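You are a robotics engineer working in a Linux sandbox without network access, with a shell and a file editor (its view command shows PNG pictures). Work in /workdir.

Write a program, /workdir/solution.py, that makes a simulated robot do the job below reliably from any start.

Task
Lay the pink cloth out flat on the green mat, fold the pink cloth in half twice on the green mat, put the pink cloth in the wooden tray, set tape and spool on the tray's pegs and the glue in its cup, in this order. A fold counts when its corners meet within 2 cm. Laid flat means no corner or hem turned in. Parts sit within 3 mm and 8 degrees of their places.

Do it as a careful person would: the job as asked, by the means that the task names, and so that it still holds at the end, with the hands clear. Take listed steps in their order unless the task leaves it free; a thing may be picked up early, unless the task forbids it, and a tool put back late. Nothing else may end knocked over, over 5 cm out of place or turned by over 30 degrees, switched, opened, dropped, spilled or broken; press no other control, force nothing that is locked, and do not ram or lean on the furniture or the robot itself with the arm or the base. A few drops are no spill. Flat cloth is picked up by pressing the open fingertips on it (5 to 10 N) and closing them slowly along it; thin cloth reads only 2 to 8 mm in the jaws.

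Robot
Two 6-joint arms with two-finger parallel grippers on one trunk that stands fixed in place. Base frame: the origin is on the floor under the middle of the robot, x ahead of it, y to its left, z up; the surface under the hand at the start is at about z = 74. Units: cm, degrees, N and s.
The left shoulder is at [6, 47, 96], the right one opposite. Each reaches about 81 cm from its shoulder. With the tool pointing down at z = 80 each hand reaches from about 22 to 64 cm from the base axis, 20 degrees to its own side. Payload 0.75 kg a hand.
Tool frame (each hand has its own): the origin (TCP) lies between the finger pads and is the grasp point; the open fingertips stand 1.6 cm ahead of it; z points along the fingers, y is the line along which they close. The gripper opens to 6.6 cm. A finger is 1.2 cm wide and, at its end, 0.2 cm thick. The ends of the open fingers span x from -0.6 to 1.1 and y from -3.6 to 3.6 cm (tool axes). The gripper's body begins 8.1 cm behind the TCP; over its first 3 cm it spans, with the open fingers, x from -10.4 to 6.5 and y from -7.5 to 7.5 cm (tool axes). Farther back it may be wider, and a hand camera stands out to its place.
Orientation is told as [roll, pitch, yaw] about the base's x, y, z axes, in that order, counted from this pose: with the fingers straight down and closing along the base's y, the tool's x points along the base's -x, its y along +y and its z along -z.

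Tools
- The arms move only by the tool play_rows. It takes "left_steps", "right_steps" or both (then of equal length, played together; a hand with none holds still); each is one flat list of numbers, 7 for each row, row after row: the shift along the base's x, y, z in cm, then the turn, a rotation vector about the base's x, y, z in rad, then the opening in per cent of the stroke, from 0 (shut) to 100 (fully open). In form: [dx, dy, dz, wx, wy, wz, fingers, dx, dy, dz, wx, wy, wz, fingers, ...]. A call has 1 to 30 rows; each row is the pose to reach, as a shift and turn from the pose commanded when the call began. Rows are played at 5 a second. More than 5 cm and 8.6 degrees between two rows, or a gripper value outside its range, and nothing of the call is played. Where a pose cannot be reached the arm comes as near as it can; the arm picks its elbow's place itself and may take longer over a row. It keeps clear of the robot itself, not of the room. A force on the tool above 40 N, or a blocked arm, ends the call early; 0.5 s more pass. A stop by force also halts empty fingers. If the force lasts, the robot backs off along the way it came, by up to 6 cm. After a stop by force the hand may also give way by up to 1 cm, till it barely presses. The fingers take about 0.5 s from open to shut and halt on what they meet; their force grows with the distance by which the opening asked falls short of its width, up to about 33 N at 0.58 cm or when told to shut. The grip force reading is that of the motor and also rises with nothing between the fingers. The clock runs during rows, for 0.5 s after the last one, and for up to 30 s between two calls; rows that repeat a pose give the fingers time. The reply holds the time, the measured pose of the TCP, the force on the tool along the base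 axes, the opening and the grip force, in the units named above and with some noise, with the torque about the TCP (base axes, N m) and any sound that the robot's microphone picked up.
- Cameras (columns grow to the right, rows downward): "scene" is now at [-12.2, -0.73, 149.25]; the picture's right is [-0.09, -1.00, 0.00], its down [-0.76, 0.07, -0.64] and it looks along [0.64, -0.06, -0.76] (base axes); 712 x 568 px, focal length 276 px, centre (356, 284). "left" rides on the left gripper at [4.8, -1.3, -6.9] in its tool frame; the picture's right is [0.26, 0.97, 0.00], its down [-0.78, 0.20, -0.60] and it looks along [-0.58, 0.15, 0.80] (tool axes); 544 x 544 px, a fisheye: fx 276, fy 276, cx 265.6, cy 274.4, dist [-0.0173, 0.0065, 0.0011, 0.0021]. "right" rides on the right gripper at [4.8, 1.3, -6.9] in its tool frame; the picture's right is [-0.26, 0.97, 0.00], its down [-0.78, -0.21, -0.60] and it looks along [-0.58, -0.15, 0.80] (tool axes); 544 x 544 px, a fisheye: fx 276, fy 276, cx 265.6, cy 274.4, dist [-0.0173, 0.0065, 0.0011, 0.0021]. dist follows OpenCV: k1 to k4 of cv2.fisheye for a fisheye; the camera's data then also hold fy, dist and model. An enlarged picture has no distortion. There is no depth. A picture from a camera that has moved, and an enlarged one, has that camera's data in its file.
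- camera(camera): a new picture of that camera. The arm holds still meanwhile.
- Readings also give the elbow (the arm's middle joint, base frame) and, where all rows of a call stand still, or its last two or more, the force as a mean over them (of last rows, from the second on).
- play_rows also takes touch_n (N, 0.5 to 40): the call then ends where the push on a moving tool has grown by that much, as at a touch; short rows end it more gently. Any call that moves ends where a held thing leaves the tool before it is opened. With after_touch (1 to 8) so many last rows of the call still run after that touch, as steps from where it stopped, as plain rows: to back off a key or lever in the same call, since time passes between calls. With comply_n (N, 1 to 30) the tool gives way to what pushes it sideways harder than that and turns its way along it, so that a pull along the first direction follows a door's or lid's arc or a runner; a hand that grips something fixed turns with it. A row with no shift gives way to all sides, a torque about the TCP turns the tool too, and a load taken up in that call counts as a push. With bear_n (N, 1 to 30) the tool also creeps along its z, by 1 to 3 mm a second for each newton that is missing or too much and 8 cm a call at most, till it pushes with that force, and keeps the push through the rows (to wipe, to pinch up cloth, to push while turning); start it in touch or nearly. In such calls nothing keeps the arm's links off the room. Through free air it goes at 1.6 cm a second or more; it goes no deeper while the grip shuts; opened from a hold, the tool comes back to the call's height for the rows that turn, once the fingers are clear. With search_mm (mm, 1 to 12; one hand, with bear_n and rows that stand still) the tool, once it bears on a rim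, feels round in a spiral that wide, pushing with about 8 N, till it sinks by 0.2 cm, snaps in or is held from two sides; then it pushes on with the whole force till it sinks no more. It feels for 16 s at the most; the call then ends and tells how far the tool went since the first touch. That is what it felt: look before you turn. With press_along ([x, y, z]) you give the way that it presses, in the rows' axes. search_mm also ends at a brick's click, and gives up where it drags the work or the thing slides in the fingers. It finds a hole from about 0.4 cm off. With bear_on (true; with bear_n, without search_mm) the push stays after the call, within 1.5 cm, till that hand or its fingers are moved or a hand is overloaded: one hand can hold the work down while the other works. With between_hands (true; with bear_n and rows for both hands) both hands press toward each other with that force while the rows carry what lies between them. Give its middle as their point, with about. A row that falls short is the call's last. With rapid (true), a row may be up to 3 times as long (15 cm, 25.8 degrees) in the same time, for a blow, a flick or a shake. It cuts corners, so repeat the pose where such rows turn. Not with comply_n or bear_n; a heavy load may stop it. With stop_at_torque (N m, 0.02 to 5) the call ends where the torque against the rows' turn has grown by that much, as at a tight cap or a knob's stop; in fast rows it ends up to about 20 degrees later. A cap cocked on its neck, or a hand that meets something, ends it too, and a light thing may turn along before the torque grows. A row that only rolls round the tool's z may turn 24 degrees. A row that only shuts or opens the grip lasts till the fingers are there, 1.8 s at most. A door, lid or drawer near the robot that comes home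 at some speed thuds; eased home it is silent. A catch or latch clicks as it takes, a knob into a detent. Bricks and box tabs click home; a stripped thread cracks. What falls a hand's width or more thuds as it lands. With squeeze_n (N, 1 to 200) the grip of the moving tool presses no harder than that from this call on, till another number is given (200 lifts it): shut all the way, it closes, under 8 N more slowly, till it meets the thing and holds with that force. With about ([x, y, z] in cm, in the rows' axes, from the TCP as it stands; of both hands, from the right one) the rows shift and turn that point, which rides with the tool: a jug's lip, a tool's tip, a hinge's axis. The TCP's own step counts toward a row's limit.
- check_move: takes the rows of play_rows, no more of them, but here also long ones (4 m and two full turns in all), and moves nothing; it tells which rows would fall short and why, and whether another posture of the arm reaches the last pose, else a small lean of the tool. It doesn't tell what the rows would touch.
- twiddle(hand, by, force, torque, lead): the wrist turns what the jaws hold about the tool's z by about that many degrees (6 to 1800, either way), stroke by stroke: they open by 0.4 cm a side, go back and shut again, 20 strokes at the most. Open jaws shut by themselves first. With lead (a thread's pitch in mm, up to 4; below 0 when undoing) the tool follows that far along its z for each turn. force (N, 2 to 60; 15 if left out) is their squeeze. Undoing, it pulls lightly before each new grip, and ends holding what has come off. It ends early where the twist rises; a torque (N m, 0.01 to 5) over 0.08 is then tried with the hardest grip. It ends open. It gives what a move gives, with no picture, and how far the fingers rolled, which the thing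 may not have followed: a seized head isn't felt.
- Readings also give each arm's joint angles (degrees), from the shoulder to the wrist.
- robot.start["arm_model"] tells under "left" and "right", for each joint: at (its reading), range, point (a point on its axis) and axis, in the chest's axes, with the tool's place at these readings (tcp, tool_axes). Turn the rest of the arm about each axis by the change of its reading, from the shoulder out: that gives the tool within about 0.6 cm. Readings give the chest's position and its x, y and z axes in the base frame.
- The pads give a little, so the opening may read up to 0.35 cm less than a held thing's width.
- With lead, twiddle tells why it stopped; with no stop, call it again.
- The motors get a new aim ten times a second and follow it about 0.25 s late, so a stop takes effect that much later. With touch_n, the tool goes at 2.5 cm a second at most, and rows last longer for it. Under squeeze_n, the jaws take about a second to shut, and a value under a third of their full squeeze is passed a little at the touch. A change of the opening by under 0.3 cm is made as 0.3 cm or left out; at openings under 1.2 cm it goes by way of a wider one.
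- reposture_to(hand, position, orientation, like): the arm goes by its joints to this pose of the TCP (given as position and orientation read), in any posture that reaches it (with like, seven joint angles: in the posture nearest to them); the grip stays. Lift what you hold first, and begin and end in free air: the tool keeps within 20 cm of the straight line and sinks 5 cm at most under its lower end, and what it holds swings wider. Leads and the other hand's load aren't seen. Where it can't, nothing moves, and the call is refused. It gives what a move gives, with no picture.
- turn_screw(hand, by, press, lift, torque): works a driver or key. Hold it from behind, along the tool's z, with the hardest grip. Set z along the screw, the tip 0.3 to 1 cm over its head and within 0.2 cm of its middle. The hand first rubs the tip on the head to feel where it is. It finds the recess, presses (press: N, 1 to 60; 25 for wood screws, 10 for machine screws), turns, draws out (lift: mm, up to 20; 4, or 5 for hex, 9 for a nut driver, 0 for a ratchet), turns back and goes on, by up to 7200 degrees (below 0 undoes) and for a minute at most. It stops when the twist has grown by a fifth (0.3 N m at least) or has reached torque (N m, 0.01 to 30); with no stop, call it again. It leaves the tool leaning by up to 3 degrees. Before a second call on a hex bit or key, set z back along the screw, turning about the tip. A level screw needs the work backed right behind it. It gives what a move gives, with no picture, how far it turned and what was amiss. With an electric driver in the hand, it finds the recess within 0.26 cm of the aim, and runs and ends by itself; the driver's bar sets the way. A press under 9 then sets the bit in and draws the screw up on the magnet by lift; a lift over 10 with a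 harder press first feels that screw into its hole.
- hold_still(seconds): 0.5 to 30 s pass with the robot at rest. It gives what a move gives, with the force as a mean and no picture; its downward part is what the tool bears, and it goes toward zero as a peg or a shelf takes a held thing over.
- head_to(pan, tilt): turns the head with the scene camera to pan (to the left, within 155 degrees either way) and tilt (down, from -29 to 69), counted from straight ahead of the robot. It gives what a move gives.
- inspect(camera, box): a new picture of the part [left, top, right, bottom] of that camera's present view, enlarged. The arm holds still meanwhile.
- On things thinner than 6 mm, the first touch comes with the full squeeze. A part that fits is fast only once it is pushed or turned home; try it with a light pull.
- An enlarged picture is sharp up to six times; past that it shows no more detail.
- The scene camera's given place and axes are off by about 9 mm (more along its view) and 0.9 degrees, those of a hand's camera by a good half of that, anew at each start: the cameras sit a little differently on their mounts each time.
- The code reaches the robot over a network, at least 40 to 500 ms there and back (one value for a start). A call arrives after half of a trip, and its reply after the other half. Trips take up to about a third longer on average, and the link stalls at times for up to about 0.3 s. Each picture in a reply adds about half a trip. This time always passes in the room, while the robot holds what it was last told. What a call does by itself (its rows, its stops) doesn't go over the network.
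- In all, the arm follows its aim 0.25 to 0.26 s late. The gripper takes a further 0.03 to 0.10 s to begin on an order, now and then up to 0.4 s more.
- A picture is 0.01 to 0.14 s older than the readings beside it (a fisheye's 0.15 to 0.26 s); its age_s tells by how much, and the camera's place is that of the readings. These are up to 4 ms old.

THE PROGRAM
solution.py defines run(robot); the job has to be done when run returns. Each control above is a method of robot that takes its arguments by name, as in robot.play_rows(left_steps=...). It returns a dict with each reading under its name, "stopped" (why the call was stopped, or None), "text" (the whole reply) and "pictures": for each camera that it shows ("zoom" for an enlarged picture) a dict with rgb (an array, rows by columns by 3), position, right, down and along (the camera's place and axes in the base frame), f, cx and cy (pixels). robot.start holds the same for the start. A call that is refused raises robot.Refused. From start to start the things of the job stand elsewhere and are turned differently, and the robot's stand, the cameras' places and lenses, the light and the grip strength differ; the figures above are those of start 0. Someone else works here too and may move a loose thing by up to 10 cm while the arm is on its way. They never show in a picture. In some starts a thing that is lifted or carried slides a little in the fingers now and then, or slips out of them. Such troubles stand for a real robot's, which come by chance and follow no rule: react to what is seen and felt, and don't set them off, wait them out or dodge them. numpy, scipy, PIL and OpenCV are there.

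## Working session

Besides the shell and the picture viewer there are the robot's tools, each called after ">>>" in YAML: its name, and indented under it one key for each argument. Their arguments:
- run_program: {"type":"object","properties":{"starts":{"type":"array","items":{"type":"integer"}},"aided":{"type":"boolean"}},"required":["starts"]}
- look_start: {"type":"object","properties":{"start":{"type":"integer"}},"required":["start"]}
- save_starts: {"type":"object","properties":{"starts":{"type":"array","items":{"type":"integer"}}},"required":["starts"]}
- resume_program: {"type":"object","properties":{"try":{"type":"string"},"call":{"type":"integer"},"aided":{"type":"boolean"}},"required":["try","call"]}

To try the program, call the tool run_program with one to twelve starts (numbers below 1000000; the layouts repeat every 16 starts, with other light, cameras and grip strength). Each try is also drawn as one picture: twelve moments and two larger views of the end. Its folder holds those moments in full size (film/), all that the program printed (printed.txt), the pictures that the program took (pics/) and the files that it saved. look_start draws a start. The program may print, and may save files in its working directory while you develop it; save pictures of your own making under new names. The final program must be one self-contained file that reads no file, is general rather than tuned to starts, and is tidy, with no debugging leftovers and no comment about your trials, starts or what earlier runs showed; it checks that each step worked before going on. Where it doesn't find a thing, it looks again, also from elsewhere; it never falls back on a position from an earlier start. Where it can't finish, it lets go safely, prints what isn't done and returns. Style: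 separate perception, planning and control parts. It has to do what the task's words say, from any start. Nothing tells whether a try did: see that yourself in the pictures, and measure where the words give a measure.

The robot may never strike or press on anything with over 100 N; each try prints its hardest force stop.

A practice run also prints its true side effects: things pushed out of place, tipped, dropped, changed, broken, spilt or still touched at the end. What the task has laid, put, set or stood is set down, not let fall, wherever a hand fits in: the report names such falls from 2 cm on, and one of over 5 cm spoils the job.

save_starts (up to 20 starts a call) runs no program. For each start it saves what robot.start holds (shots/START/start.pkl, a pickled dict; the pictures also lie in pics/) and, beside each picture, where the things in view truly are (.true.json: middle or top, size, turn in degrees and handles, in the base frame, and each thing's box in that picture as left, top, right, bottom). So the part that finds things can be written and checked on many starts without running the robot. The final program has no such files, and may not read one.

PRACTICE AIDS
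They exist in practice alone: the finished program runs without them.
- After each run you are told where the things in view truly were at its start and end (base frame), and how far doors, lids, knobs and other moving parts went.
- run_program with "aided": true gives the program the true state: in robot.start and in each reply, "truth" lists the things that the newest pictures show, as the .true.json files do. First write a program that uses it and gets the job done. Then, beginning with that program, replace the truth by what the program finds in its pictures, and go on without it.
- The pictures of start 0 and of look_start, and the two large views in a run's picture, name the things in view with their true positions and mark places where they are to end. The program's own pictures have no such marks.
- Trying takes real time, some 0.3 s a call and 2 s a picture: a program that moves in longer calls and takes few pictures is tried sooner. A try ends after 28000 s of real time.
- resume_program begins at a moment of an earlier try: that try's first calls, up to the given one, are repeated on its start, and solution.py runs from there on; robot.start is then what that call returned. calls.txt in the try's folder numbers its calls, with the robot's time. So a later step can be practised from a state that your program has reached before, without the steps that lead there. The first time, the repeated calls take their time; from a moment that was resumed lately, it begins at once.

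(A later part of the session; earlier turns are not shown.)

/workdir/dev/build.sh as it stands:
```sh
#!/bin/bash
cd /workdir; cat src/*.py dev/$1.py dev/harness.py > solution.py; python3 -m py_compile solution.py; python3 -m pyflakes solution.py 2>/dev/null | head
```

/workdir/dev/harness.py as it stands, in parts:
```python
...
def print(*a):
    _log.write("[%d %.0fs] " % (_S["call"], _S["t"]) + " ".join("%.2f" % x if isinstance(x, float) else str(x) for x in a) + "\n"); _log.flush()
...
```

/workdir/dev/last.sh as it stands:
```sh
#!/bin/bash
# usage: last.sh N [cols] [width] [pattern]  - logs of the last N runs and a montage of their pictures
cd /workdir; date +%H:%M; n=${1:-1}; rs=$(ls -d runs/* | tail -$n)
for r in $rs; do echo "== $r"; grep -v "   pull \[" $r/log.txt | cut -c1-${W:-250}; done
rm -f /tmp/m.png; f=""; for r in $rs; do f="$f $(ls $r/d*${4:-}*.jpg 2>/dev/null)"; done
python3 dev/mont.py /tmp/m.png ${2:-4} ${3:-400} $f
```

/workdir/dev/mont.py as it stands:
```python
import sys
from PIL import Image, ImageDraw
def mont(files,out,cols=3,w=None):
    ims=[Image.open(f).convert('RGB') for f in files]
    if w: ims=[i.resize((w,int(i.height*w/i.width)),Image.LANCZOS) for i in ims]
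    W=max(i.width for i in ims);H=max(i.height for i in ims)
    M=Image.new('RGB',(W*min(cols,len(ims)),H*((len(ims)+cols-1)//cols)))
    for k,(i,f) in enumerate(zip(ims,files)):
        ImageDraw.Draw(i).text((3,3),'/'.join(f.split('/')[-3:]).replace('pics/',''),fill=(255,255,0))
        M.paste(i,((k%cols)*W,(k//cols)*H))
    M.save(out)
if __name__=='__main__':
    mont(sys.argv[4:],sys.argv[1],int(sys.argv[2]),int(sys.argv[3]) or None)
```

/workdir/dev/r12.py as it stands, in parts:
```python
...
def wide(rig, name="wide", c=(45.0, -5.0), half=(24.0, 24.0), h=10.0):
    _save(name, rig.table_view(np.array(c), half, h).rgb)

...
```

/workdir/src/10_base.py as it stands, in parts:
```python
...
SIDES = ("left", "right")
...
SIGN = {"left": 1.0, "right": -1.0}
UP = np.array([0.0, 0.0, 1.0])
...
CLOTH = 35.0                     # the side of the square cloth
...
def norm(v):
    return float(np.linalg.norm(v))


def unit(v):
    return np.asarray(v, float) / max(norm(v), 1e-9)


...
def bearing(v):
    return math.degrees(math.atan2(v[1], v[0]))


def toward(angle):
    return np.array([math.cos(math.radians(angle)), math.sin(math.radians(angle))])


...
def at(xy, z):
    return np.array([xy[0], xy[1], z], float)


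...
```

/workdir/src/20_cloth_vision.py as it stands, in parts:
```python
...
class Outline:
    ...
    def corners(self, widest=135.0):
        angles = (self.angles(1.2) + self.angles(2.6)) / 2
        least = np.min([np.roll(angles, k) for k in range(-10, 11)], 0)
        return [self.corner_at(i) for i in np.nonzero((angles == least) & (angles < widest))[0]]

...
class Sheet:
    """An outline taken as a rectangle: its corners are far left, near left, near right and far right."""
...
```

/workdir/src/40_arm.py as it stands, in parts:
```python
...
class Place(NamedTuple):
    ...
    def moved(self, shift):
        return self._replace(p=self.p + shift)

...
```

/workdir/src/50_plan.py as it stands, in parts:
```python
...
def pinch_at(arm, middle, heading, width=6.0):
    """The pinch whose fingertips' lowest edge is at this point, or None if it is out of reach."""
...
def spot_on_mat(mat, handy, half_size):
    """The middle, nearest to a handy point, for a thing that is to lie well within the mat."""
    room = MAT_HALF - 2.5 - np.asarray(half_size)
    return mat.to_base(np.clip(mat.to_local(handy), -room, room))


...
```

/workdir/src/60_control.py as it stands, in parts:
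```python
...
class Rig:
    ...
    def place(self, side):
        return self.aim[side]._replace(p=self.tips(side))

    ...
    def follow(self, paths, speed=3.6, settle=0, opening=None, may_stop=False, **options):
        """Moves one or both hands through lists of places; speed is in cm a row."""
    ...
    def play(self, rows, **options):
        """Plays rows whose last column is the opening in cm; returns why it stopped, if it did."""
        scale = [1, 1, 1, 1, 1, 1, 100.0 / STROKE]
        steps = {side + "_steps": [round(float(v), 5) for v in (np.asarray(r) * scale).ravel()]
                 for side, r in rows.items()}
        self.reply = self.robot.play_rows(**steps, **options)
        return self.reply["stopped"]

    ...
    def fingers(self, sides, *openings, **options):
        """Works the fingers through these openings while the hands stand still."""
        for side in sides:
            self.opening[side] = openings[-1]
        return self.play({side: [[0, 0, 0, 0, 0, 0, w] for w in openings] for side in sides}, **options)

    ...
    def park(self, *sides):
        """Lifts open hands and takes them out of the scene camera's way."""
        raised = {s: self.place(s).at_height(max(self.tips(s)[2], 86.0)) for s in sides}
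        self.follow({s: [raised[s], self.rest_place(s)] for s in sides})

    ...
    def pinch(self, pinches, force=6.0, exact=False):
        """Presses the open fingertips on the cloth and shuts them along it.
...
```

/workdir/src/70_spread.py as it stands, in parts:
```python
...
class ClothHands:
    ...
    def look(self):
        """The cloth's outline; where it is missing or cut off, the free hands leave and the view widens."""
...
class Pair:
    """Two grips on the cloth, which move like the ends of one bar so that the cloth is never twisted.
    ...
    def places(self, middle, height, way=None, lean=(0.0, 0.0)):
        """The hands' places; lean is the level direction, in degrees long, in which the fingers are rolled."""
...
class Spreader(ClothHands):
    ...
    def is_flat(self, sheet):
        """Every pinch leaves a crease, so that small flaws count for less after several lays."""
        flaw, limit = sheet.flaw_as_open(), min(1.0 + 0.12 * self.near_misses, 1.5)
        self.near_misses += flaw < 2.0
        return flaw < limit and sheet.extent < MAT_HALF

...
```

View /tmp/m.png

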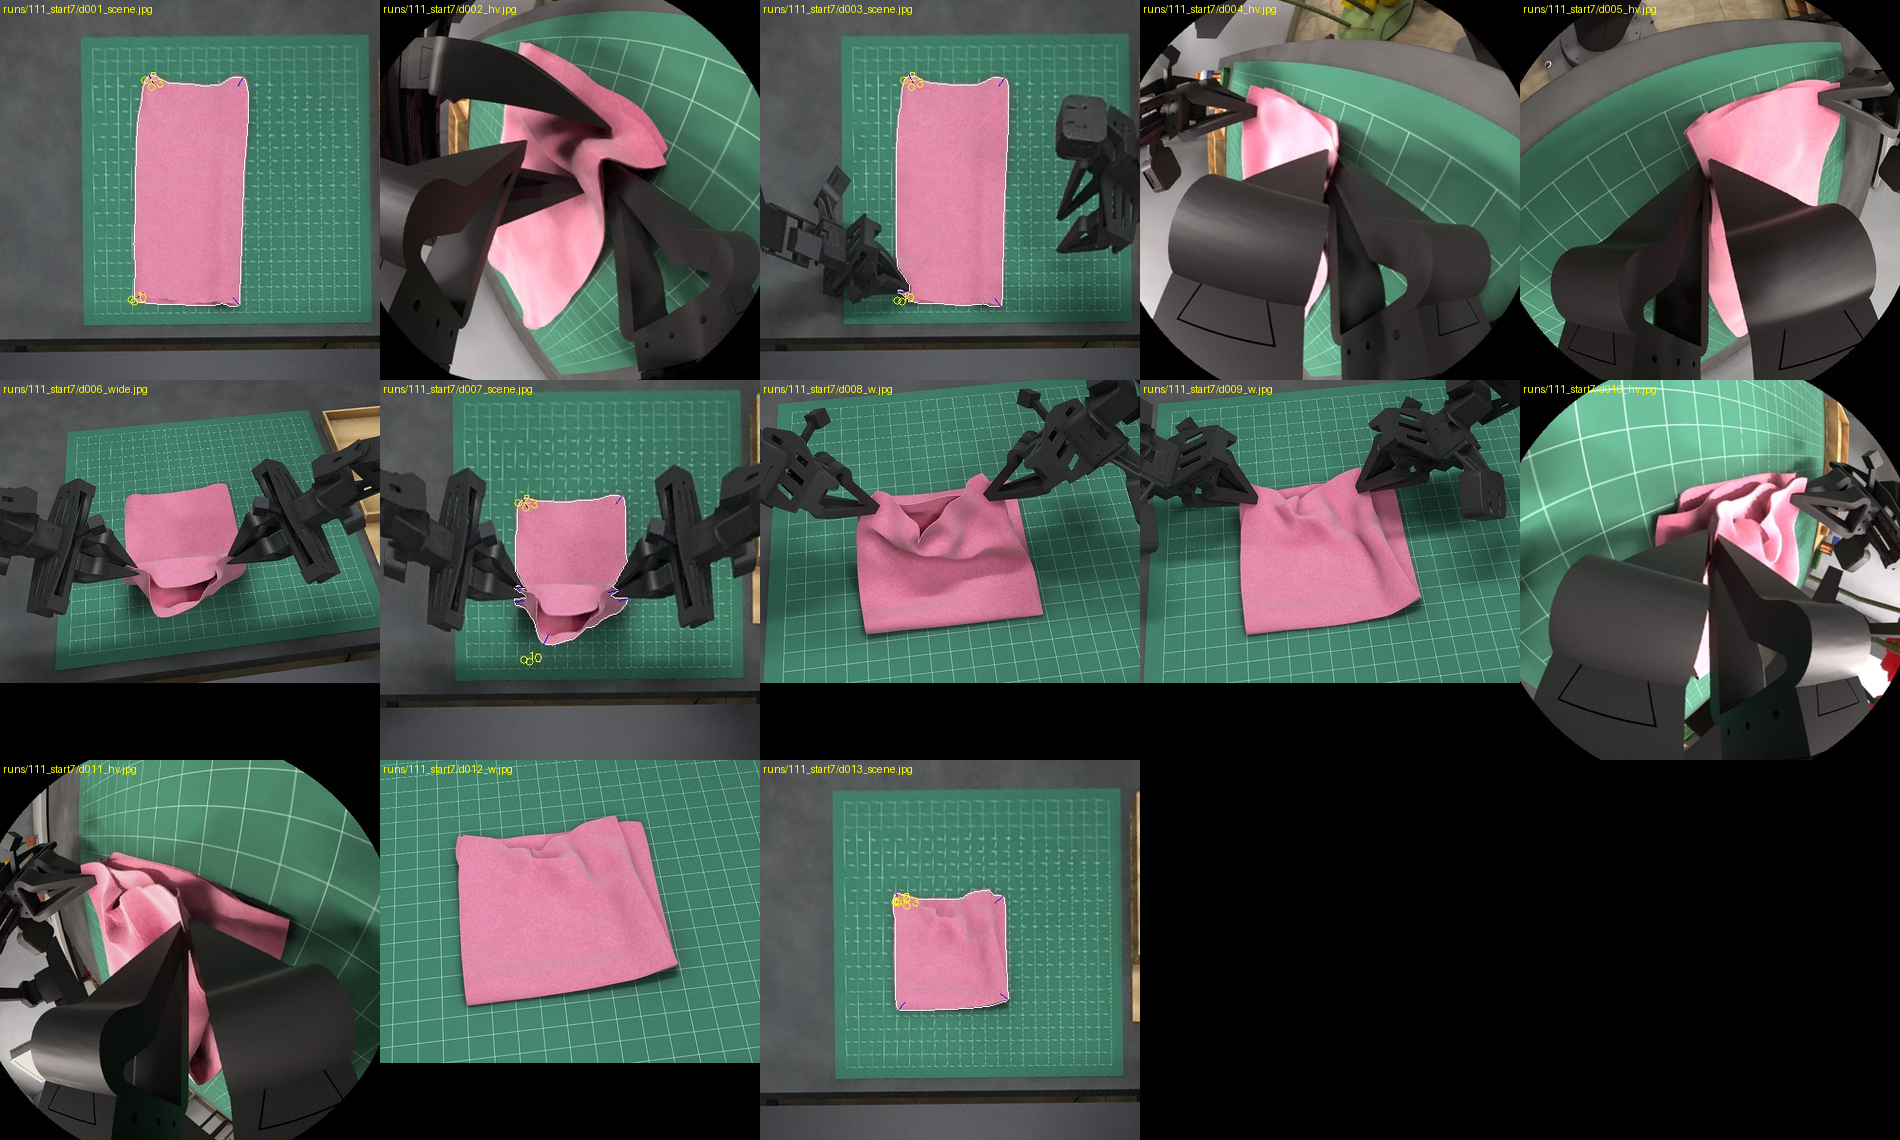

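```bash
cd /workdir; grep -n "^def " dev/r8.py; python3 - <<'EOF'
import re
s=open('/workdir/dev/r8.py').read()
for n in ('relay6','pull'):
    m=re.search(r'^def %s\(.*?(?=^def |\Z)'%n,s,re.S|re.M); print(m.group(0))
EOF
cat dev/brief.py; python3 dev/brief.py runs/049_start{0,1,2,3,4,5,6,7,8,9,10,11} | cut -c1-260 | head -80; cat dev/f1.py
```

```text
2:def hv(rig, side, name="hv"):
5:def wide(rig, name="wide", c=(45.0, -5.0), half=(24.0, 24.0), h=10.0):
8:def fin(w):
11:def touch(rig, side, xy, heading, width, tilt=None):
18:def hold(rig, side, xy, force=5.0):
22:def wipe(rig, side, xy, inward, force=3.0, depth=7.0, width=0.0):
31:def iron(w, force=3.0, depth=7.0, width=0.0):
38:def closeups(w):
43:def run(robot):
47:def blade(arm, point, way, roll, width, front, z=0.0, tilt=0.0):
53:def sc(w, x, rolls, runs, force=2.0, width=6.6, speed=0.6, gap=1.3, tilt=0.0, s="left"):
66:def tc(rig, text, save=True):
72:def f1(w, inset=1.6, width=6.0, force=6.0, drag=6.0, roll=28.0, stretch=0.0, pics=True, way=1.0):
91:def relay(w, d=6.0, s=2.2, width=5.0, k=1, force=3.0, extra=1.0, pics=True, stretch=1.0, lean=0.0, f=None):
114:def drag(w, k=1, extra=2.0, force=3.0, d=1.8, s=2.0, out=0.7, D=None):
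127:def relay2(w, d=6.0, s=2.2, width=5.0, k=1, lean=35.0, low=1.6, out=3.0, pics=True, stretch=1.0, pressed=False):
144:def relay3(w, d=6.0, s=2.2, width=5.0, lean=25.0, pics=True, stretch=1.0, x=25.5):
159:def drag(w, k=3, D=12.0, force=2.0, d=1.8, s=2.0, out=0.7):
175:def nip(w, sh, side, k, u, close=0.0, squeeze=200, wait=0.5, force=6.0, width=5.0, corner=False):
190:def niptest(w, tests):
198:def relay4(w, s=1.6, width=5.0, k=3, stretch=0.8, off=0.8, low=2.5, draw=4.0, side=0.0, lean=0.0, zoom=True):
219:def pat(w, side, corner, n, spots, force=5.0):
228:def pats(w, ks, spots):
237:def relay5(w, width=4.0, k=1, stretch=2.0, margin=0.85, pressed=True, low=1.0, force=2.0, tilt=0.0, fwd=1.5):
259:def relay6(w, d=9.0, s=2.2, width=5.0, k=1, stretch=1.0, step=None, lean=15.0, pics=True):
277:def pull(w, k=1, extra=2.0, force=2.0, d=1.6, s=1.8, out=0.7):
def relay6(w, d=9.0, s=2.2, width=5.0, k=1, stretch=1.0, step=None, lean=15.0, pics=True):
    rig = w.rig; sh = Sheet(w.look(), rig.mat)
    n = sh.inwards[k]; cs = dict(zip(SIDES, (sh.corners[1], sh.corners[2]) if k == 1 else (sh.corners[0], sh.corners[3])))
    t = unit(cs["right"] - cs["left"])
    pins = {x: pinch_at(rig.arms[x], cs[x] + d * n + SIGN[x] * s * t, bearing(SIGN[x] * t), width) for x in SIDES}
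    rig.follow({x: [p.place.moved(8 * UP)] for x, p in pins.items()}, opening=width)
    rig.pinch(pins)
    pair = Pair(rig); pair.span += stretch; H = CLOTH - d - width / 2; f = d - width / 2; step = 0.7 * f if step is None else step
    trail = toward(rig.mat.yaw) * (1 if k == 1 else -1); middle = spot_on_mat(rig.mat, (45.5, -2.0), CLOTH / 2) + 1.5 * trail
    end = middle + trail * (CLOTH / 2 - H + 1.5)
    pair.follow(pair.places(pair.middle, 8.0, pair.way), pair.places(middle, H + 3.5), pair.places(end + (H + 3.0) * trail, H + 2.5), settle=3)
    pair.follow(pair.places(end + (H - 2.0) * trail, H - 2.0), pair.places(end + 4.0 * trail, f + 3.5), pair.places(end, f + 1.3, None, -lean * trail), speed=2.5, settle=1)
    pair.follow(pair.places(end + 0.6 * step * trail, 0.7 * f, None, -lean * trail), pair.places(end + step * trail, 1.5, None, -lean * trail), speed=1.5, settle=1)
    if pics: wide(rig, "low", (42, -2), (20, 24), 8)
    rig.fingers(SIDES, 2.5)
    rig.follow({x: [rig.place(x).moved(7 * UP)] for x in SIDES}, speed=1.5)
    fin(w)


def pull(w, k=1, extra=2.0, force=2.0, d=1.6, s=1.8, out=0.7):
    rig = w.rig; sh = Sheet(w.look(), rig.mat)
    n = toward(rig.mat.yaw) * (1 if k == 1 else -1); cs = dict(zip(SIDES, (sh.corners[1], sh.corners[2]) if k == 1 else (sh.corners[0], sh.corners[3])))
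    t = unit(cs["right"] - cs["left"])
    pins = {x: pinch_at(rig.arms[x], cs[x] + d * n + SIGN[x] * s * t, bearing(SIGN[x] * t), 0.0) for x in SIDES}
    rig.follow({x: [p.place.moved(8 * UP), p.place.moved(0.8 * UP)] for x, p in pins.items()}, opening=0.0, settle=1)
    run = {x: CLOTH - norm(sh.corners[j] - sh.corners[j + 1]) + extra for x, j in zip(SIDES, (0, 2))}
    steps = min(int(max(run.values()) / 0.8) + 1, 19); shares = np.r_[np.zeros(10), np.linspace(0, 1, steps + 1)[1:], 1]
    rig.play({x: np.c_[np.outer(shares, -n * run[x] - SIGN[x] * out * t), np.zeros((len(shares), 5))] for x in SIDES}, bear_n=force, press_along=[0, 0, -1])
    print("dragged", run, [rig.tips(x) - pins[x].place.p for x in SIDES])
    rig.follow({x: [rig.place(x).moved(5 * UP)] for x in SIDES}, speed=1.5)
    fin(w)

import sys,re
for d in sys.argv[1:]:
    print('==',d)
    out=[]
    for l in open(d+'/log.txt'):
        l=l.strip()
        m=re.match(r'\[(\d+) (\d+)s\]\s+(.*)',l)
        if not m: continue
        c,t,x=m.groups()
        if x.startswith('look'):
            p=x.split(); out.append(f"{p[1][1:4]}:{p[-1]}")
        elif x.startswith('take'):
            out.append('take'+''.join(re.findall(r"\('(.)",x)).upper()+('+' if '-> True' in x else '-')+x[x.rfind('['):].replace(' ',''))
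        elif x.startswith(('OPEN','LAY','F_FOLD','S_')): out.append(f"\n  [{c} {t}] "+x.split()[0][:12]+(' '+re.search(r"span [\d.]+",x).group(0) if x.startswith(('LAY_FLAT','LAY_FROM_S')) else ''))
        elif x.startswith('pull'): out.append('pull'+re.search(r'span ([\d.]+)',x).group(1))
        elif x.startswith('flat?'): out.append('FLAT='+x.split()[3]+x.split()[1][0])
        elif x.startswith('folded?'): g=re.search(r'gap ([\d.]+)',x); out.append('FOLD%s=%s gap %s'%(x.split()[1],x.split()[3],g and g.group(1)))
        elif x.startswith(('STOP','spreading','start','stow','sett','gave')): out.append('<'+x[:70]+'>')
    print(' '.join(out))
== runs/049_start0
001:0.23 takeL+[0.27,6.61] 
  [22 43] OPEN_FROM_CO 003:0.30 takeR+[0.23,0.34] 
  [32 73] LAY_FROM_SID span 35.5 005:0.38 takeR+[0.23,0.3] 
  [43 101] LAY_FLAT span 24.6 pull24.9 007:0.48 takeR+[4.07,0.19] 
  [56 150] OPEN_FROM_CO 009:0.33 takeL+[0.15,6.0] 
  [66 180] OPEN_FROM_CO 011:0.41 takeR+[0.15,0.19] 
  [75 206] LAY_FROM_SID span 32.3 013:0.64 takeR+[0.15,0.19] 
  [86 234] LAY_FLAT span 28.0 pull28.9 015:0.98 FLAT=1.73F 
  [93 258] LAY_FROM_HEM takeLR+[0.19,0.15] 
  [99 273] LAY_FLAT span 29.2 018:0.97 FLAT=1.21F 
  [105 295] LAY_FROM_HEM takeLR-[0.0,0.15] 021:0.96 FLAT=1.44F 
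  [114 315] LAY_FROM_HEM takeLR+[0.19,0.15] 
  [120 329] LAY_FLAT span 28.9 024:0.97 FLAT=1.53F 
  [126 347] LAY_FROM_HEM takeLR-[0.0,0.19] 027:0.96 FLAT=1.55F 
  [136 368] LAY_FROM_HEM takeLR+[0.19,0.15] 
  [143 384] LAY_FLAT span 28.1 pull28.2 030:0.97 FLAT=1.67F 
  [150 404] LAY_FROM_HEM takeLR+[0.15,0.19] 
  [157 421] LAY_FLAT span 24.4 pull25.1 033:0.96 FLAT=1.77F takeR+[3.95,0.23] 
  [169 458] OPEN_FROM_CO 035:0.43 takeL+[0.19,0.23] 
  [178 485] LAY_FROM_SID span 27.5 037:0.39 takeL+[0.19,0.23] 
  [189 513] LAY_FLAT span 25.4 pull26.0 039:0.93 FLAT=2.15F 
  [196 536] LAY_FROM_HEM takeLR+[0.19,0.19] 
  [204 554] LAY_FLAT span 27.4 pull27.8 042:0.96 FLAT=1.76F 
  [211 578] LAY_FROM_HEM takeLR+[0.19,0.19] 
  [219 595] LAY_FLAT span 26.8 pull27.4 045:0.95 FLAT=1.70F
== runs/049_start1
001:0.23 takeL+[0.34,6.59] 
  [22 32] OPEN_FROM_CO 003:0.27 takeR+[6.03,0.22] 
  [33 64] OPEN_FROM_CO 005:0.37 takeL+[0.29,0.22] 
  [41 87] LAY_FROM_SID span 23.4 007:0.33 takeL+[0.18,0.22] 
  [52 116] LAY_FLAT span 25.3 pull26.1 009:0.94 FLAT=2.46F 
  [59 136] LAY_FROM_HEM takeLR-[0.0,0.2] 012:0.94 FLAT=2.19F 
  [69 155] LAY_FROM_HEM takeLR+[0.18,0.18] 
  [76 170] LAY_FLAT span 28.6 015:0.98 FLAT=1.69F 
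  [82 190] LAY_FROM_HEM takeLR+[0.17,0.18] 
  [89 204] LAY_FLAT span 28.6 018:0.98 FLAT=1.43F 
  [95 220] LAY_FROM_HEM takeLR+[0.15,0.18] 
  [101 233] LAY_FLAT span 29.8 021:0.97 FLAT=1.33F 
  [107 250] LAY_FROM_HEM takeLR+[0.2,0.18] 
  [115 266] LAY_FLAT span 29.0 024:0.97 FLAT=1.29T 
  [121 285] F_FOLD_ONCE 027:0.52 FOLD1=1.29 gap 2.1 <starting over with the cloth: fold 1 does not lie true> 028:0.52 takeR+[5.99,0.22] 
  [147 348] OPEN_FROM_CO 030:0.25 takeL+[0.11,6.02] 
  [157 378] OPEN_FROM_CO 032:0.34 takeR+[0.1,0.25] 
  [166 404] LAY_FROM_SID span 34.2 034:0.38 takeR+[0.1,0.18] 
  [177 432] LAY_FLAT span 29.5 036:0.95 FLAT=1.59F 
  [183 450] LAY_FROM_HEM takeLR+[0.2,0.18] 
  [190 464] LAY_FLAT span 28.7 039:0.97 FLAT=1.71F 
  [196 485] LAY_FROM_HEM takeLR+[0.18,0.2] 
  [204 500] LAY_FLAT span 28.0 pull28.0 042:0.97 FLAT=1.67F 
  [211 519] LAY_FROM_HEM takeLR+[0.17,0.15] 
  [217 532] LAY_FLAT span 27.9 pull29.1 045:0.97 FLAT=0.89T 
  [224 551] F_FOLD_ONCE 048:0.50 FOLD1=1.37 gap 4.4 <starting over with the cloth: fold 1 does not lie true> 049:0.50 takeR+[6.01,0.27]
== runs/049_start2
001:0.26 takeL+[0.43,6.57] 
  [22 37] OPEN_FROM_CO 003:0.20 takeR+[6.02,0.21] 
  [34 70] OPEN_FROM_CO 005:0.39 takeL+[0.21,0.22] 
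  [43 96] LAY_FROM_SID span 28.8 007:0.65 takeL+[0.18,0.22] 
  [54 123] LAY_FLAT span 27.1 009:0.89 FLAT=2.80F takeR+[3.98,0.24] 
  [65 158] OPEN_FROM_CO 011:0.41 takeL+[0.2,0.22] 
  [73 183] LAY_FROM_SID span 33.5 013:0.60 takeL+[0.17,0.22] 
  [84 211] LAY_FLAT span 26.7 015:0.86 FLAT=3.80F 
  [90 230] LAY_FROM_HEM <STOP stopped in row 2 (left hand): the held thing left the tool; the c> takeLR-[0.0,0.17] 018:0.88 FLAT=3.39F 
  [99 250] LAY_FROM_HEM <STOP stopped in row 2 (left hand): the held thing left the tool; the c> takeLR-[0.0,0.2] 021:0.89 FLAT=2.77F 
  [108 271] LAY_FROM_HEM takeLR+[0.18,0.2] 
  [116 287] LAY_FLAT span 23.0 pull23.0 024:0.95 FLAT=2.35F 
  [123 307] LAY_FROM_HEM takeLR+[0.15,0.15] 
  [129 321] LAY_FLAT span 29.5 027:0.96 FLAT=1.86F 
  [135 338] LAY_FROM_HEM takeLR+[0.22,0.21] 
  [143 354] LAY_FLAT span 25.0 pull25.5 030:0.96 FLAT=1.57F 
  [150 374] LAY_FROM_HEM takeLR+[0.18,0.17] 
  [157 388] LAY_FLAT span 29.6 033:0.97 FLAT=1.66F takeR+[3.98,0.24] 
  [169 422] OPEN_FROM_CO 035:0.42 takeL+[0.25,0.24] 
  [177 447] LAY_FROM_SID span 36.5 037:0.46 takeL+[0.34,0.24] 
  [188 474] LAY_FLAT span 27.4 039:0.94 FLAT=1.75F takeR+[3.99,0.24] 
  [199 509] OPEN_FROM_CO 041:0.38 takeL+[0.27,0.22] 
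  [207 535] LAY_FROM_SID span 24.1 043:0.42 takeL+[0.18,0.22] 
  [218 565] LAY_FLAT span 25.7 045:0.88 FLAT=2.89F takeR+[3.98,0.22]
== runs/049_start3
001:0.19 takeL+[0.18,6.56] 
_LIMIT = 600
```

```bash
cd /workdir; f=""; for s in 0 1 2 3 4 5 6 7 8 9 10 11; do f="$f $(ls runs/049_start$s/d*_scene.jpg | head -6)"; done; python3 dev/mont.py /tmp/m.png 12 165 $f; python3 dev/brief.py runs/049_start{3,4,5,6,7,8,9,10,11} | grep -o "==.*\|FLAT=.....\|FOLD1" | tr '\n' ' ' | sed 's/==/\n==/g' | cut -c1-200
```

```text
== runs/049_start3 FLAT=6.24F FLAT=1.17F FLAT=1.56F FLAT=1.54F FLAT=1.78F FLAT=2.02F FLAT=1.90F FLAT=2.62F FLAT=2.67F FLAT=2.12F FLAT=2.30F FLAT=2.14F 
== runs/049_start4 FLAT=8.87F FLAT=2.22F FLAT=1.30F FLAT=1.71F FLAT=1.06T FOLD1 FLAT=5.25F FLAT=4.96F FLAT=1.88F FLAT=1.02T FOLD1 
== runs/049_start5 FLAT=3.19F FLAT=0.70T FOLD1 FLAT=5.72F FLAT=5.37F FLAT=0.71T FOLD1 
== runs/049_start6 FLAT=9.19F FLAT=1.10F FLAT=1.29F FLAT=1.34F FLAT=1.12T FOLD1 FLAT=1.35F FLAT=1.37F FLAT=1.25F FLAT=1.51F FLAT=2.21F 
== runs/049_start7 FLAT=2.22F FLAT=0.65T FOLD1 FLAT=3.20F FLAT=1.92F FLAT=1.00T FOLD1 
== runs/049_start8 FLAT=5.62F FLAT=1.07F FLAT=1.22F FLAT=1.79F FLAT=1.45F FLAT=3.86F 
== runs/049_start9 FLAT=1.40F FLAT=1.07T FOLD1 FLAT=1.03F FLAT=1.05T FOLD1 FLAT=13.43 
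== runs/049_start10 FLAT=5.04F FLAT=4.53F FLAT=1.55F FLAT=1.85F FLAT=2.62F FLAT=1.49F FLAT=1.88F FLAT=2.05F FLAT=2.06F FLAT=3.79F FLAT=1.85F 
== runs/049_start11 FLAT=4.74F FLAT=5.52F FLAT=6.40F FLAT=6.42F FLAT=0.87T FLAT=0.86T FLAT=0.80T FOLD1 
```

View /tmp/m.png

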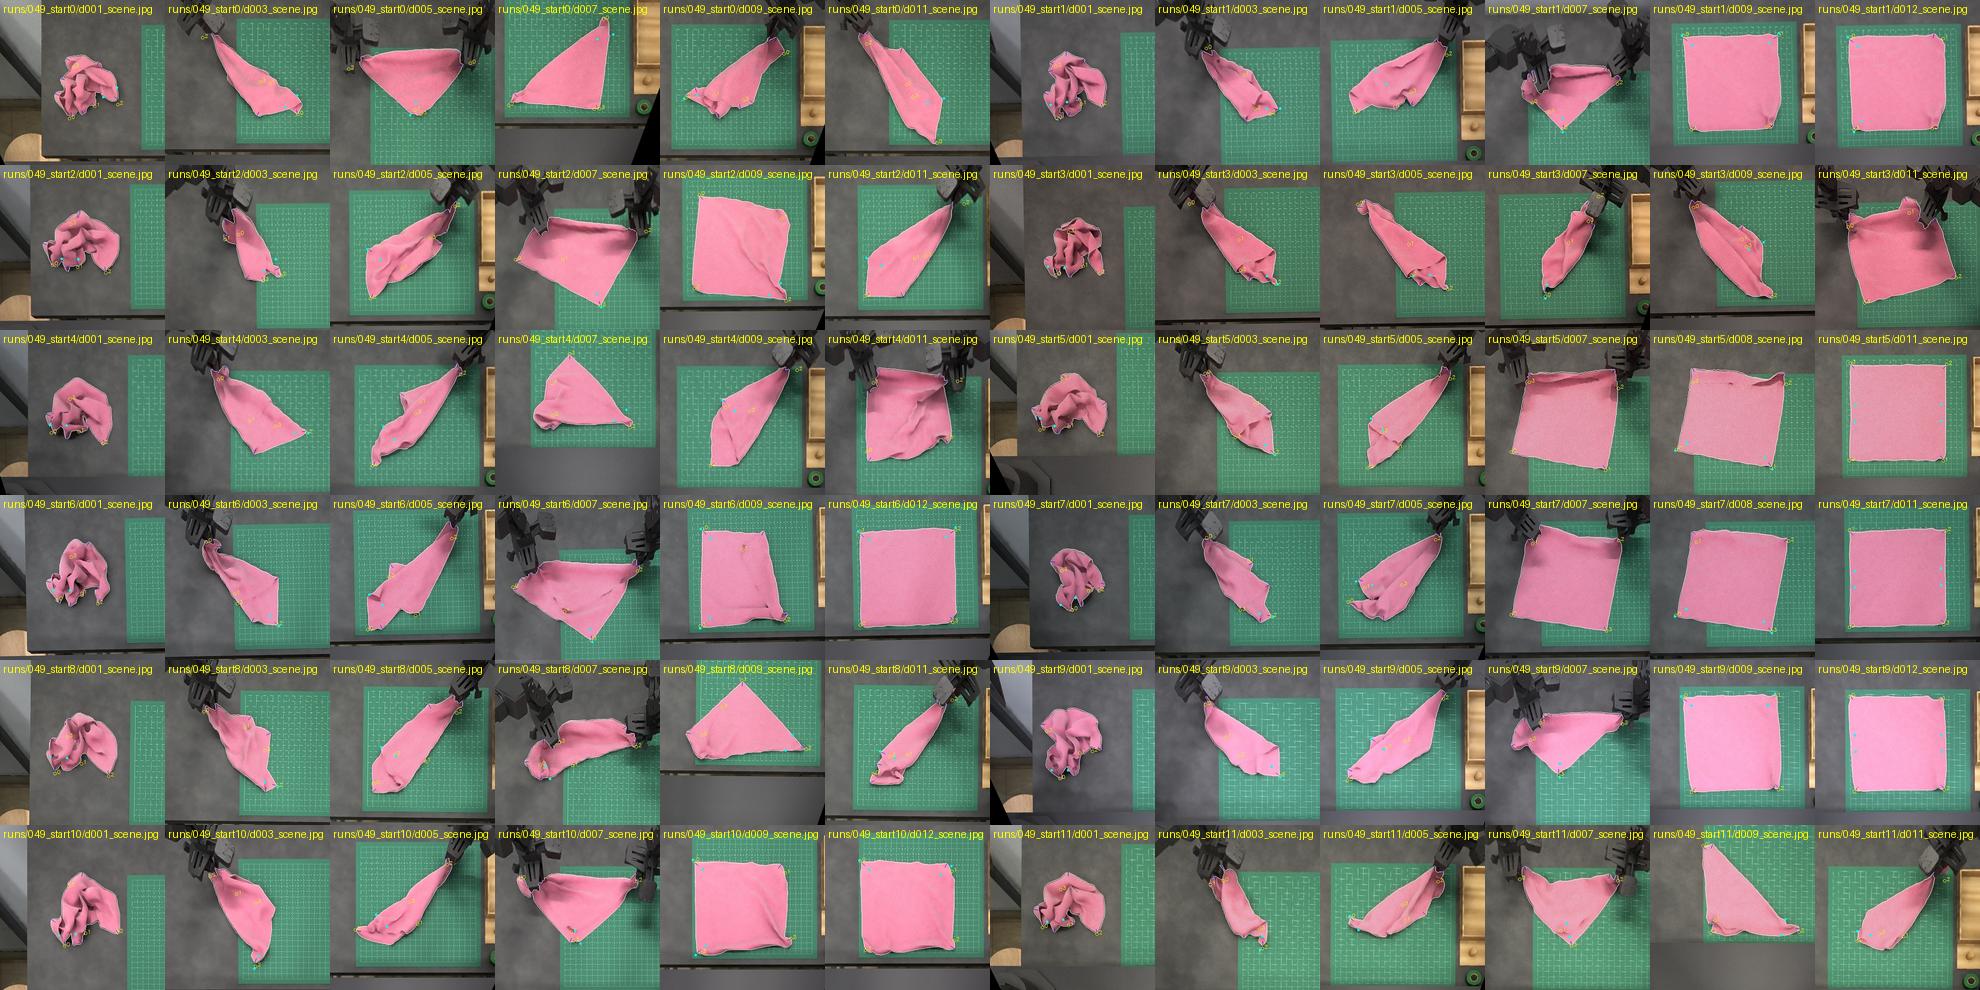

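```bash
cd /workdir; sed -n 1,48p dev/r8.py | grep -A6 "def fin\|def closeups"; cat >> dev/r12.py <<'EOF'

def fin(w, name="fin"):
    rig = w.rig; rig.park(*SIDES); sh = Sheet(w.look(), rig.mat); w.is_flat(sh); wide(rig, name, sh.corners.mean(0), (19.0, 19.0), 1.0); return sh

def tug(w, k=1, extra=1.5, force=2.0, d=1.8, s=2.0, out=1.0):
    rig = w.rig; sh = Sheet(w.look(), rig.mat)
    n = toward(rig.mat.yaw) * (1 if k == 1 else -1); cs = dict(zip(SIDES, (sh.corners[1], sh.corners[2]) if k == 1 else (sh.corners[0], sh.corners[3])))
    t = unit(cs["right"] - cs["left"])
    pins = {x: pinch_at(rig.arms[x], cs[x] + d * n + SIGN[x] * s * t, bearing(SIGN[x] * t), 0.0) for x in SIDES}
    rig.follow({x: [p.place.moved(8 * UP), p.place.moved(0.8 * UP)] for x, p in pins.items()}, opening=0.0, settle=1)
    run = {x: CLOTH - norm(sh.corners[j] - sh.corners[j + 1]) + extra for x, j in zip(SIDES, (0, 2))}; wide_ = (CLOTH - norm(cs["left"] - cs["right"])) / 2 + out
    steps = min(int(max(run.values()) / 0.8) + 2, 19); shares = np.r_[np.zeros(10), np.linspace(0, 1, steps + 1)[1:], 1]
    rig.play({x: np.c_[np.outer(shares, -n * run[x] - SIGN[x] * wide_ * t), np.zeros((len(shares), 5))] for x in SIDES}, bear_n=force, press_along=[0, 0, -1])
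    rig.follow({x: [rig.place(x).moved(5 * UP)] for x in SIDES}, speed=1.5)
    fin(w)

def diag(w, depth=6.0, width=5.0, k=1, back=1.5, out=1.5, low=2.0, stretch=1.5):
    rig = w.rig; sh = Sheet(w.look(), rig.mat); w.is_flat(sh); C = sh.corners.mean(0)
    cs = dict(zip(SIDES, (sh.corners[1], sh.corners[2]) if k == 1 else (sh.corners[0], sh.corners[3])))
    pins = {x: pinch_at(rig.arms[x], cs[x] + depth * unit(C - cs[x]), bearing(unit(C - cs[x]) * (1 if k == 1 else -1)), width) for x in SIDES}
    rig.follow({x: [p.place.moved(8 * UP)] for x, p in pins.items()}, opening=width)
    rig.pinch(pins)
    pair = Pair(rig); pair.span += stretch; inset = depth / 1.414; H = CLOTH - inset - 1.5
    trail = toward(rig.mat.yaw) * (1 if k == 1 else -1); middle = spot_on_mat(rig.mat, (45.5, -2.0), CLOTH / 2)
    end = middle - trail * (CLOTH / 2 - inset - 1.0)
    pair.follow(pair.places(pair.middle, 8.0, pair.way), pair.places(middle, H + 3.5), settle=1)
    start = np.array([74.0, middle[1] + 3.0] if k == 1 else [24.0, middle[1]])
    pair.follow(pair.places(start, H + 2.5), settle=4); wide(rig, "hang", start, (8, 20), 35)
    pair.follow(pair.places(start - 2.0 * trail, H - 1.0), pair.places(end + 8.0 * trail, 8.0), pair.places(end - back * trail, 4.5), pair.places(end, low), speed=2.5, settle=1)
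    wide(rig, "low", (42, -2), (20, 24), 8)
    outward = {x: at(out * (SIGN[x] * toward(pair.square) - trail), 1.0) for x in SIDES}
    rig.fingers(SIDES, 2.0)
    pair.follow({x: rig.place(x).moved(outward[x]) for x in SIDES}, {x: rig.place(x).moved(outward[x] + 6 * UP) for x in SIDES}, speed=1.3)
    fin(w); tug(w, k)
EOF
dev/build.sh r12; printf '%s\n' "diag(w, 6.0, k=1)" "diag(w, 8.0, k=1)"  > dev/queue
```

```text
def fin(w):
    w.rig.park(*SIDES); s = Sheet(w.look(), w.rig.mat); w.is_flat(s); return s

def touch(rig, side, xy, heading, width, tilt=None):
    arm = rig.arms[side]
    place = arm.allowed(Place(at(xy, MAT_Z + 0.8), heading))
    place = place._replace(tilt=arm.level_tilt(at(xy, MAT_Z + 3), place.heading) or 0.0)
--
def closeups(w):
    rig = w.rig; s = Sheet(w.look(), rig.mat)
    for k in (0, 3, 1, 2):
        v = rig.table_view(s.corners[k], 6.0, 2.0); _save("zoom%d" % k, v.rgb)

def run(robot):
    q = open("/workdir/dev/queue").read().strip().split("\n"); open("/workdir/dev/queue", "w").write("\n".join(q[1:]))
```

>>> resume_program:
  try: "049_start7"
  call: 63
  aided: true

```text
start 7: the program ran to its end; ended at 204 s after 24 calls; force stops 0; side effects: none; picture: runs/112_start7/film.png
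truly, at the start (base frame, cm): pink cloth middle [47.5, 32.1, 76.5], its own corners [[36.7, 33.5, 74.3], [43.6, 27.7, 74.1], [43.6, 23.8, 74.6], [50.9, 37.3, 74.1]], 20% lying open; green mat top [49.0, -10.0, 74.2], turned -90.0 degrees; wooden tray top [56.0, -47.0, 74.5], turned -90.0 degrees; narrow green tape roll middle [29.9, -39.7, 74.8], turned -175.0 degrees; copper wire spool middle [30.6, -46.9, 76.0], turned 172.0 degrees; small white glue bottle middle [30.0, -54.9, 78.7], turned -167.0 degrees; wooden tray middle [51.5, -47.0, 75.7], turned -90.0 degrees
truly, at the end (base frame, cm): pink cloth middle [51.4, 8.0, 75.4], its own corners [[28.8, 10.0, 76.0], [57.4, 16.8, 74.1], [61.3, -5.4, 74.3], [57.7, 17.5, 74.5]], 32% lying open; green mat top [49.0, -10.0, 74.2], turned -90.0 degrees; wooden tray top [56.0, -47.0, 74.5], turned -90.0 degrees; narrow green tape roll middle [29.9, -39.7, 74.8], turned -175.0 degrees; copper wire spool middle [30.6, -46.9, 76.0], turned 172.0 degrees; small white glue bottle middle [30.0, -54.9, 78.7], turned -167.0 degrees; wooden tray middle [51.5, -47.0, 75.7], turned -90.0 degrees
```

>>> resume_program:
  try: "049_start7"
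  call: 63
  aided: true

```text
start 7: the program ran to its end; ended at 198 s after 23 calls; force stops 0; side effects: none; picture: runs/113_start7/film.png
truly, at the start (base frame, cm): pink cloth middle [47.5, 32.1, 76.5], its own corners [[36.7, 33.5, 74.3], [43.6, 27.7, 74.1], [43.6, 23.8, 74.6], [50.9, 37.3, 74.1]], 20% lying open; green mat top [49.0, -10.0, 74.2], turned -90.0 degrees; wooden tray top [56.0, -47.0, 74.5], turned -90.0 degrees; narrow green tape roll middle [29.9, -39.7, 74.8], turned -175.0 degrees; copper wire spool middle [30.6, -46.9, 76.0], turned 172.0 degrees; small white glue bottle middle [30.0, -54.9, 78.7], turned -167.0 degrees; wooden tray middle [51.5, -47.0, 75.7], turned -90.0 degrees
truly, at the end (base frame, cm): pink cloth middle [41.3, -5.1, 74.3], its own corners [[22.6, 11.4, 74.0], [57.7, 13.1, 74.3], [59.5, -21.9, 74.3], [25.2, -23.0, 74.1]], 97% lying open; green mat top [49.0, -10.0, 74.2], turned -90.0 degrees; wooden tray top [56.0, -47.0, 74.5], turned -90.0 degrees; narrow green tape roll middle [29.9, -39.7, 74.8], turned -175.0 degrees; copper wire spool middle [30.6, -46.9, 76.0], turned 172.0 degrees; small white glue bottle middle [30.0, -54.9, 78.7], turned -167.0 degrees; wooden tray middle [51.5, -47.0, 75.7], turned -90.0 degrees
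```

```bash
cd /workdir; W=220 dev/last.sh 2 4 480 | grep -v "pull\|look"; python3 dev/mont.py /tmp/m.png 4 480 $(ls -d runs/* | tail -2 | while read r; do ls $r/d*{hang,low,fin}.jpg; done)
```

```text
02:07
== runs/112_start7
[1 152s] diag(w, 6.0, k=1)
[2 152s]   flat? True flaw 0.64 cover 0.982 sides [34.34 34.81 35.03 34.76] diag [48.46 49.78] dents [0.19 0.2  0.18 0.45] cham [0.16 0.2  0.9  0.57] ext 21.1 TRUE open 0.98 sides [35.3 34.4 34.1 35.1] z [0.  0.2 0.  0.3
[7 173s]   pinch left [31.73  8.46] head -44 tilt 0 swing 0.00 err [-0.25 -0.39  0.09] roll 0.3 w 0.21 F [-2.9, 3.2, 8.3]
[7 173s]   pinch right [ 32.31 -17.84] head 46 tilt 0 swing 0.00 err [-0.22  0.67  0.12] roll -0.3 w 0.00 F [-3.6, -1.1, 8.8]
[20 198s]    STOP stopped in row 1 (left hand): the arm was blocked (hand on the other arm); the commanded pose is now the measured one
[24 204s] real time 102
== runs/113_start7
[1 152s] diag(w, 8.0, k=1)
[2 152s]   flat? True flaw 0.64 cover 0.982 sides [34.34 34.81 35.03 34.76] diag [48.46 49.78] dents [0.19 0.2  0.18 0.45] cham [0.16 0.2  0.9  0.57] ext 21.1 TRUE open 0.98 sides [35.3 34.4 34.1 35.1] z [0.  0.2 0.  0.3
[6 163s]   pinch left [33.15  7.06] head -44 tilt 0 swing 0.00 err [0.1  0.42 0.12] roll -0.5 w 0.00 F [2.2, -0.4, 10.5]
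[6 163s]   pinch right [ 33.71 -16.41] head 46 tilt 0 swing 0.00 err [0.33 0.02 0.14] roll -0.2 w 0.00 F [-4.1, -3.4, 7.4]
[15 182s]   flat? False flaw 2.39 cover 0.910 sides [31.9  32.72 34.12 35.11] diag [46.12 48.45] dents [0.66 0.28 0.24 0.52] cham [ 0.1  -0.12  0.07  1.24] ext 21.8 TRUE open 0.92 sides [34.  32.8 33.6 35.4] z [0. 0. 0. 
[22 198s]   flat? False flaw 0.62 cover 0.981 sides [34.2  34.76 34.77 35.02] diag [48.39 49.71] dents [0.31 0.16 0.3  0.29] cham [0.13 0.26 0.33 0.85] ext 26.4 TRUE open 0.97 sides [35.1 34.5 34.3 35. ] z [ 0.  -0.3 -0.
[23 198s] real time 62
```

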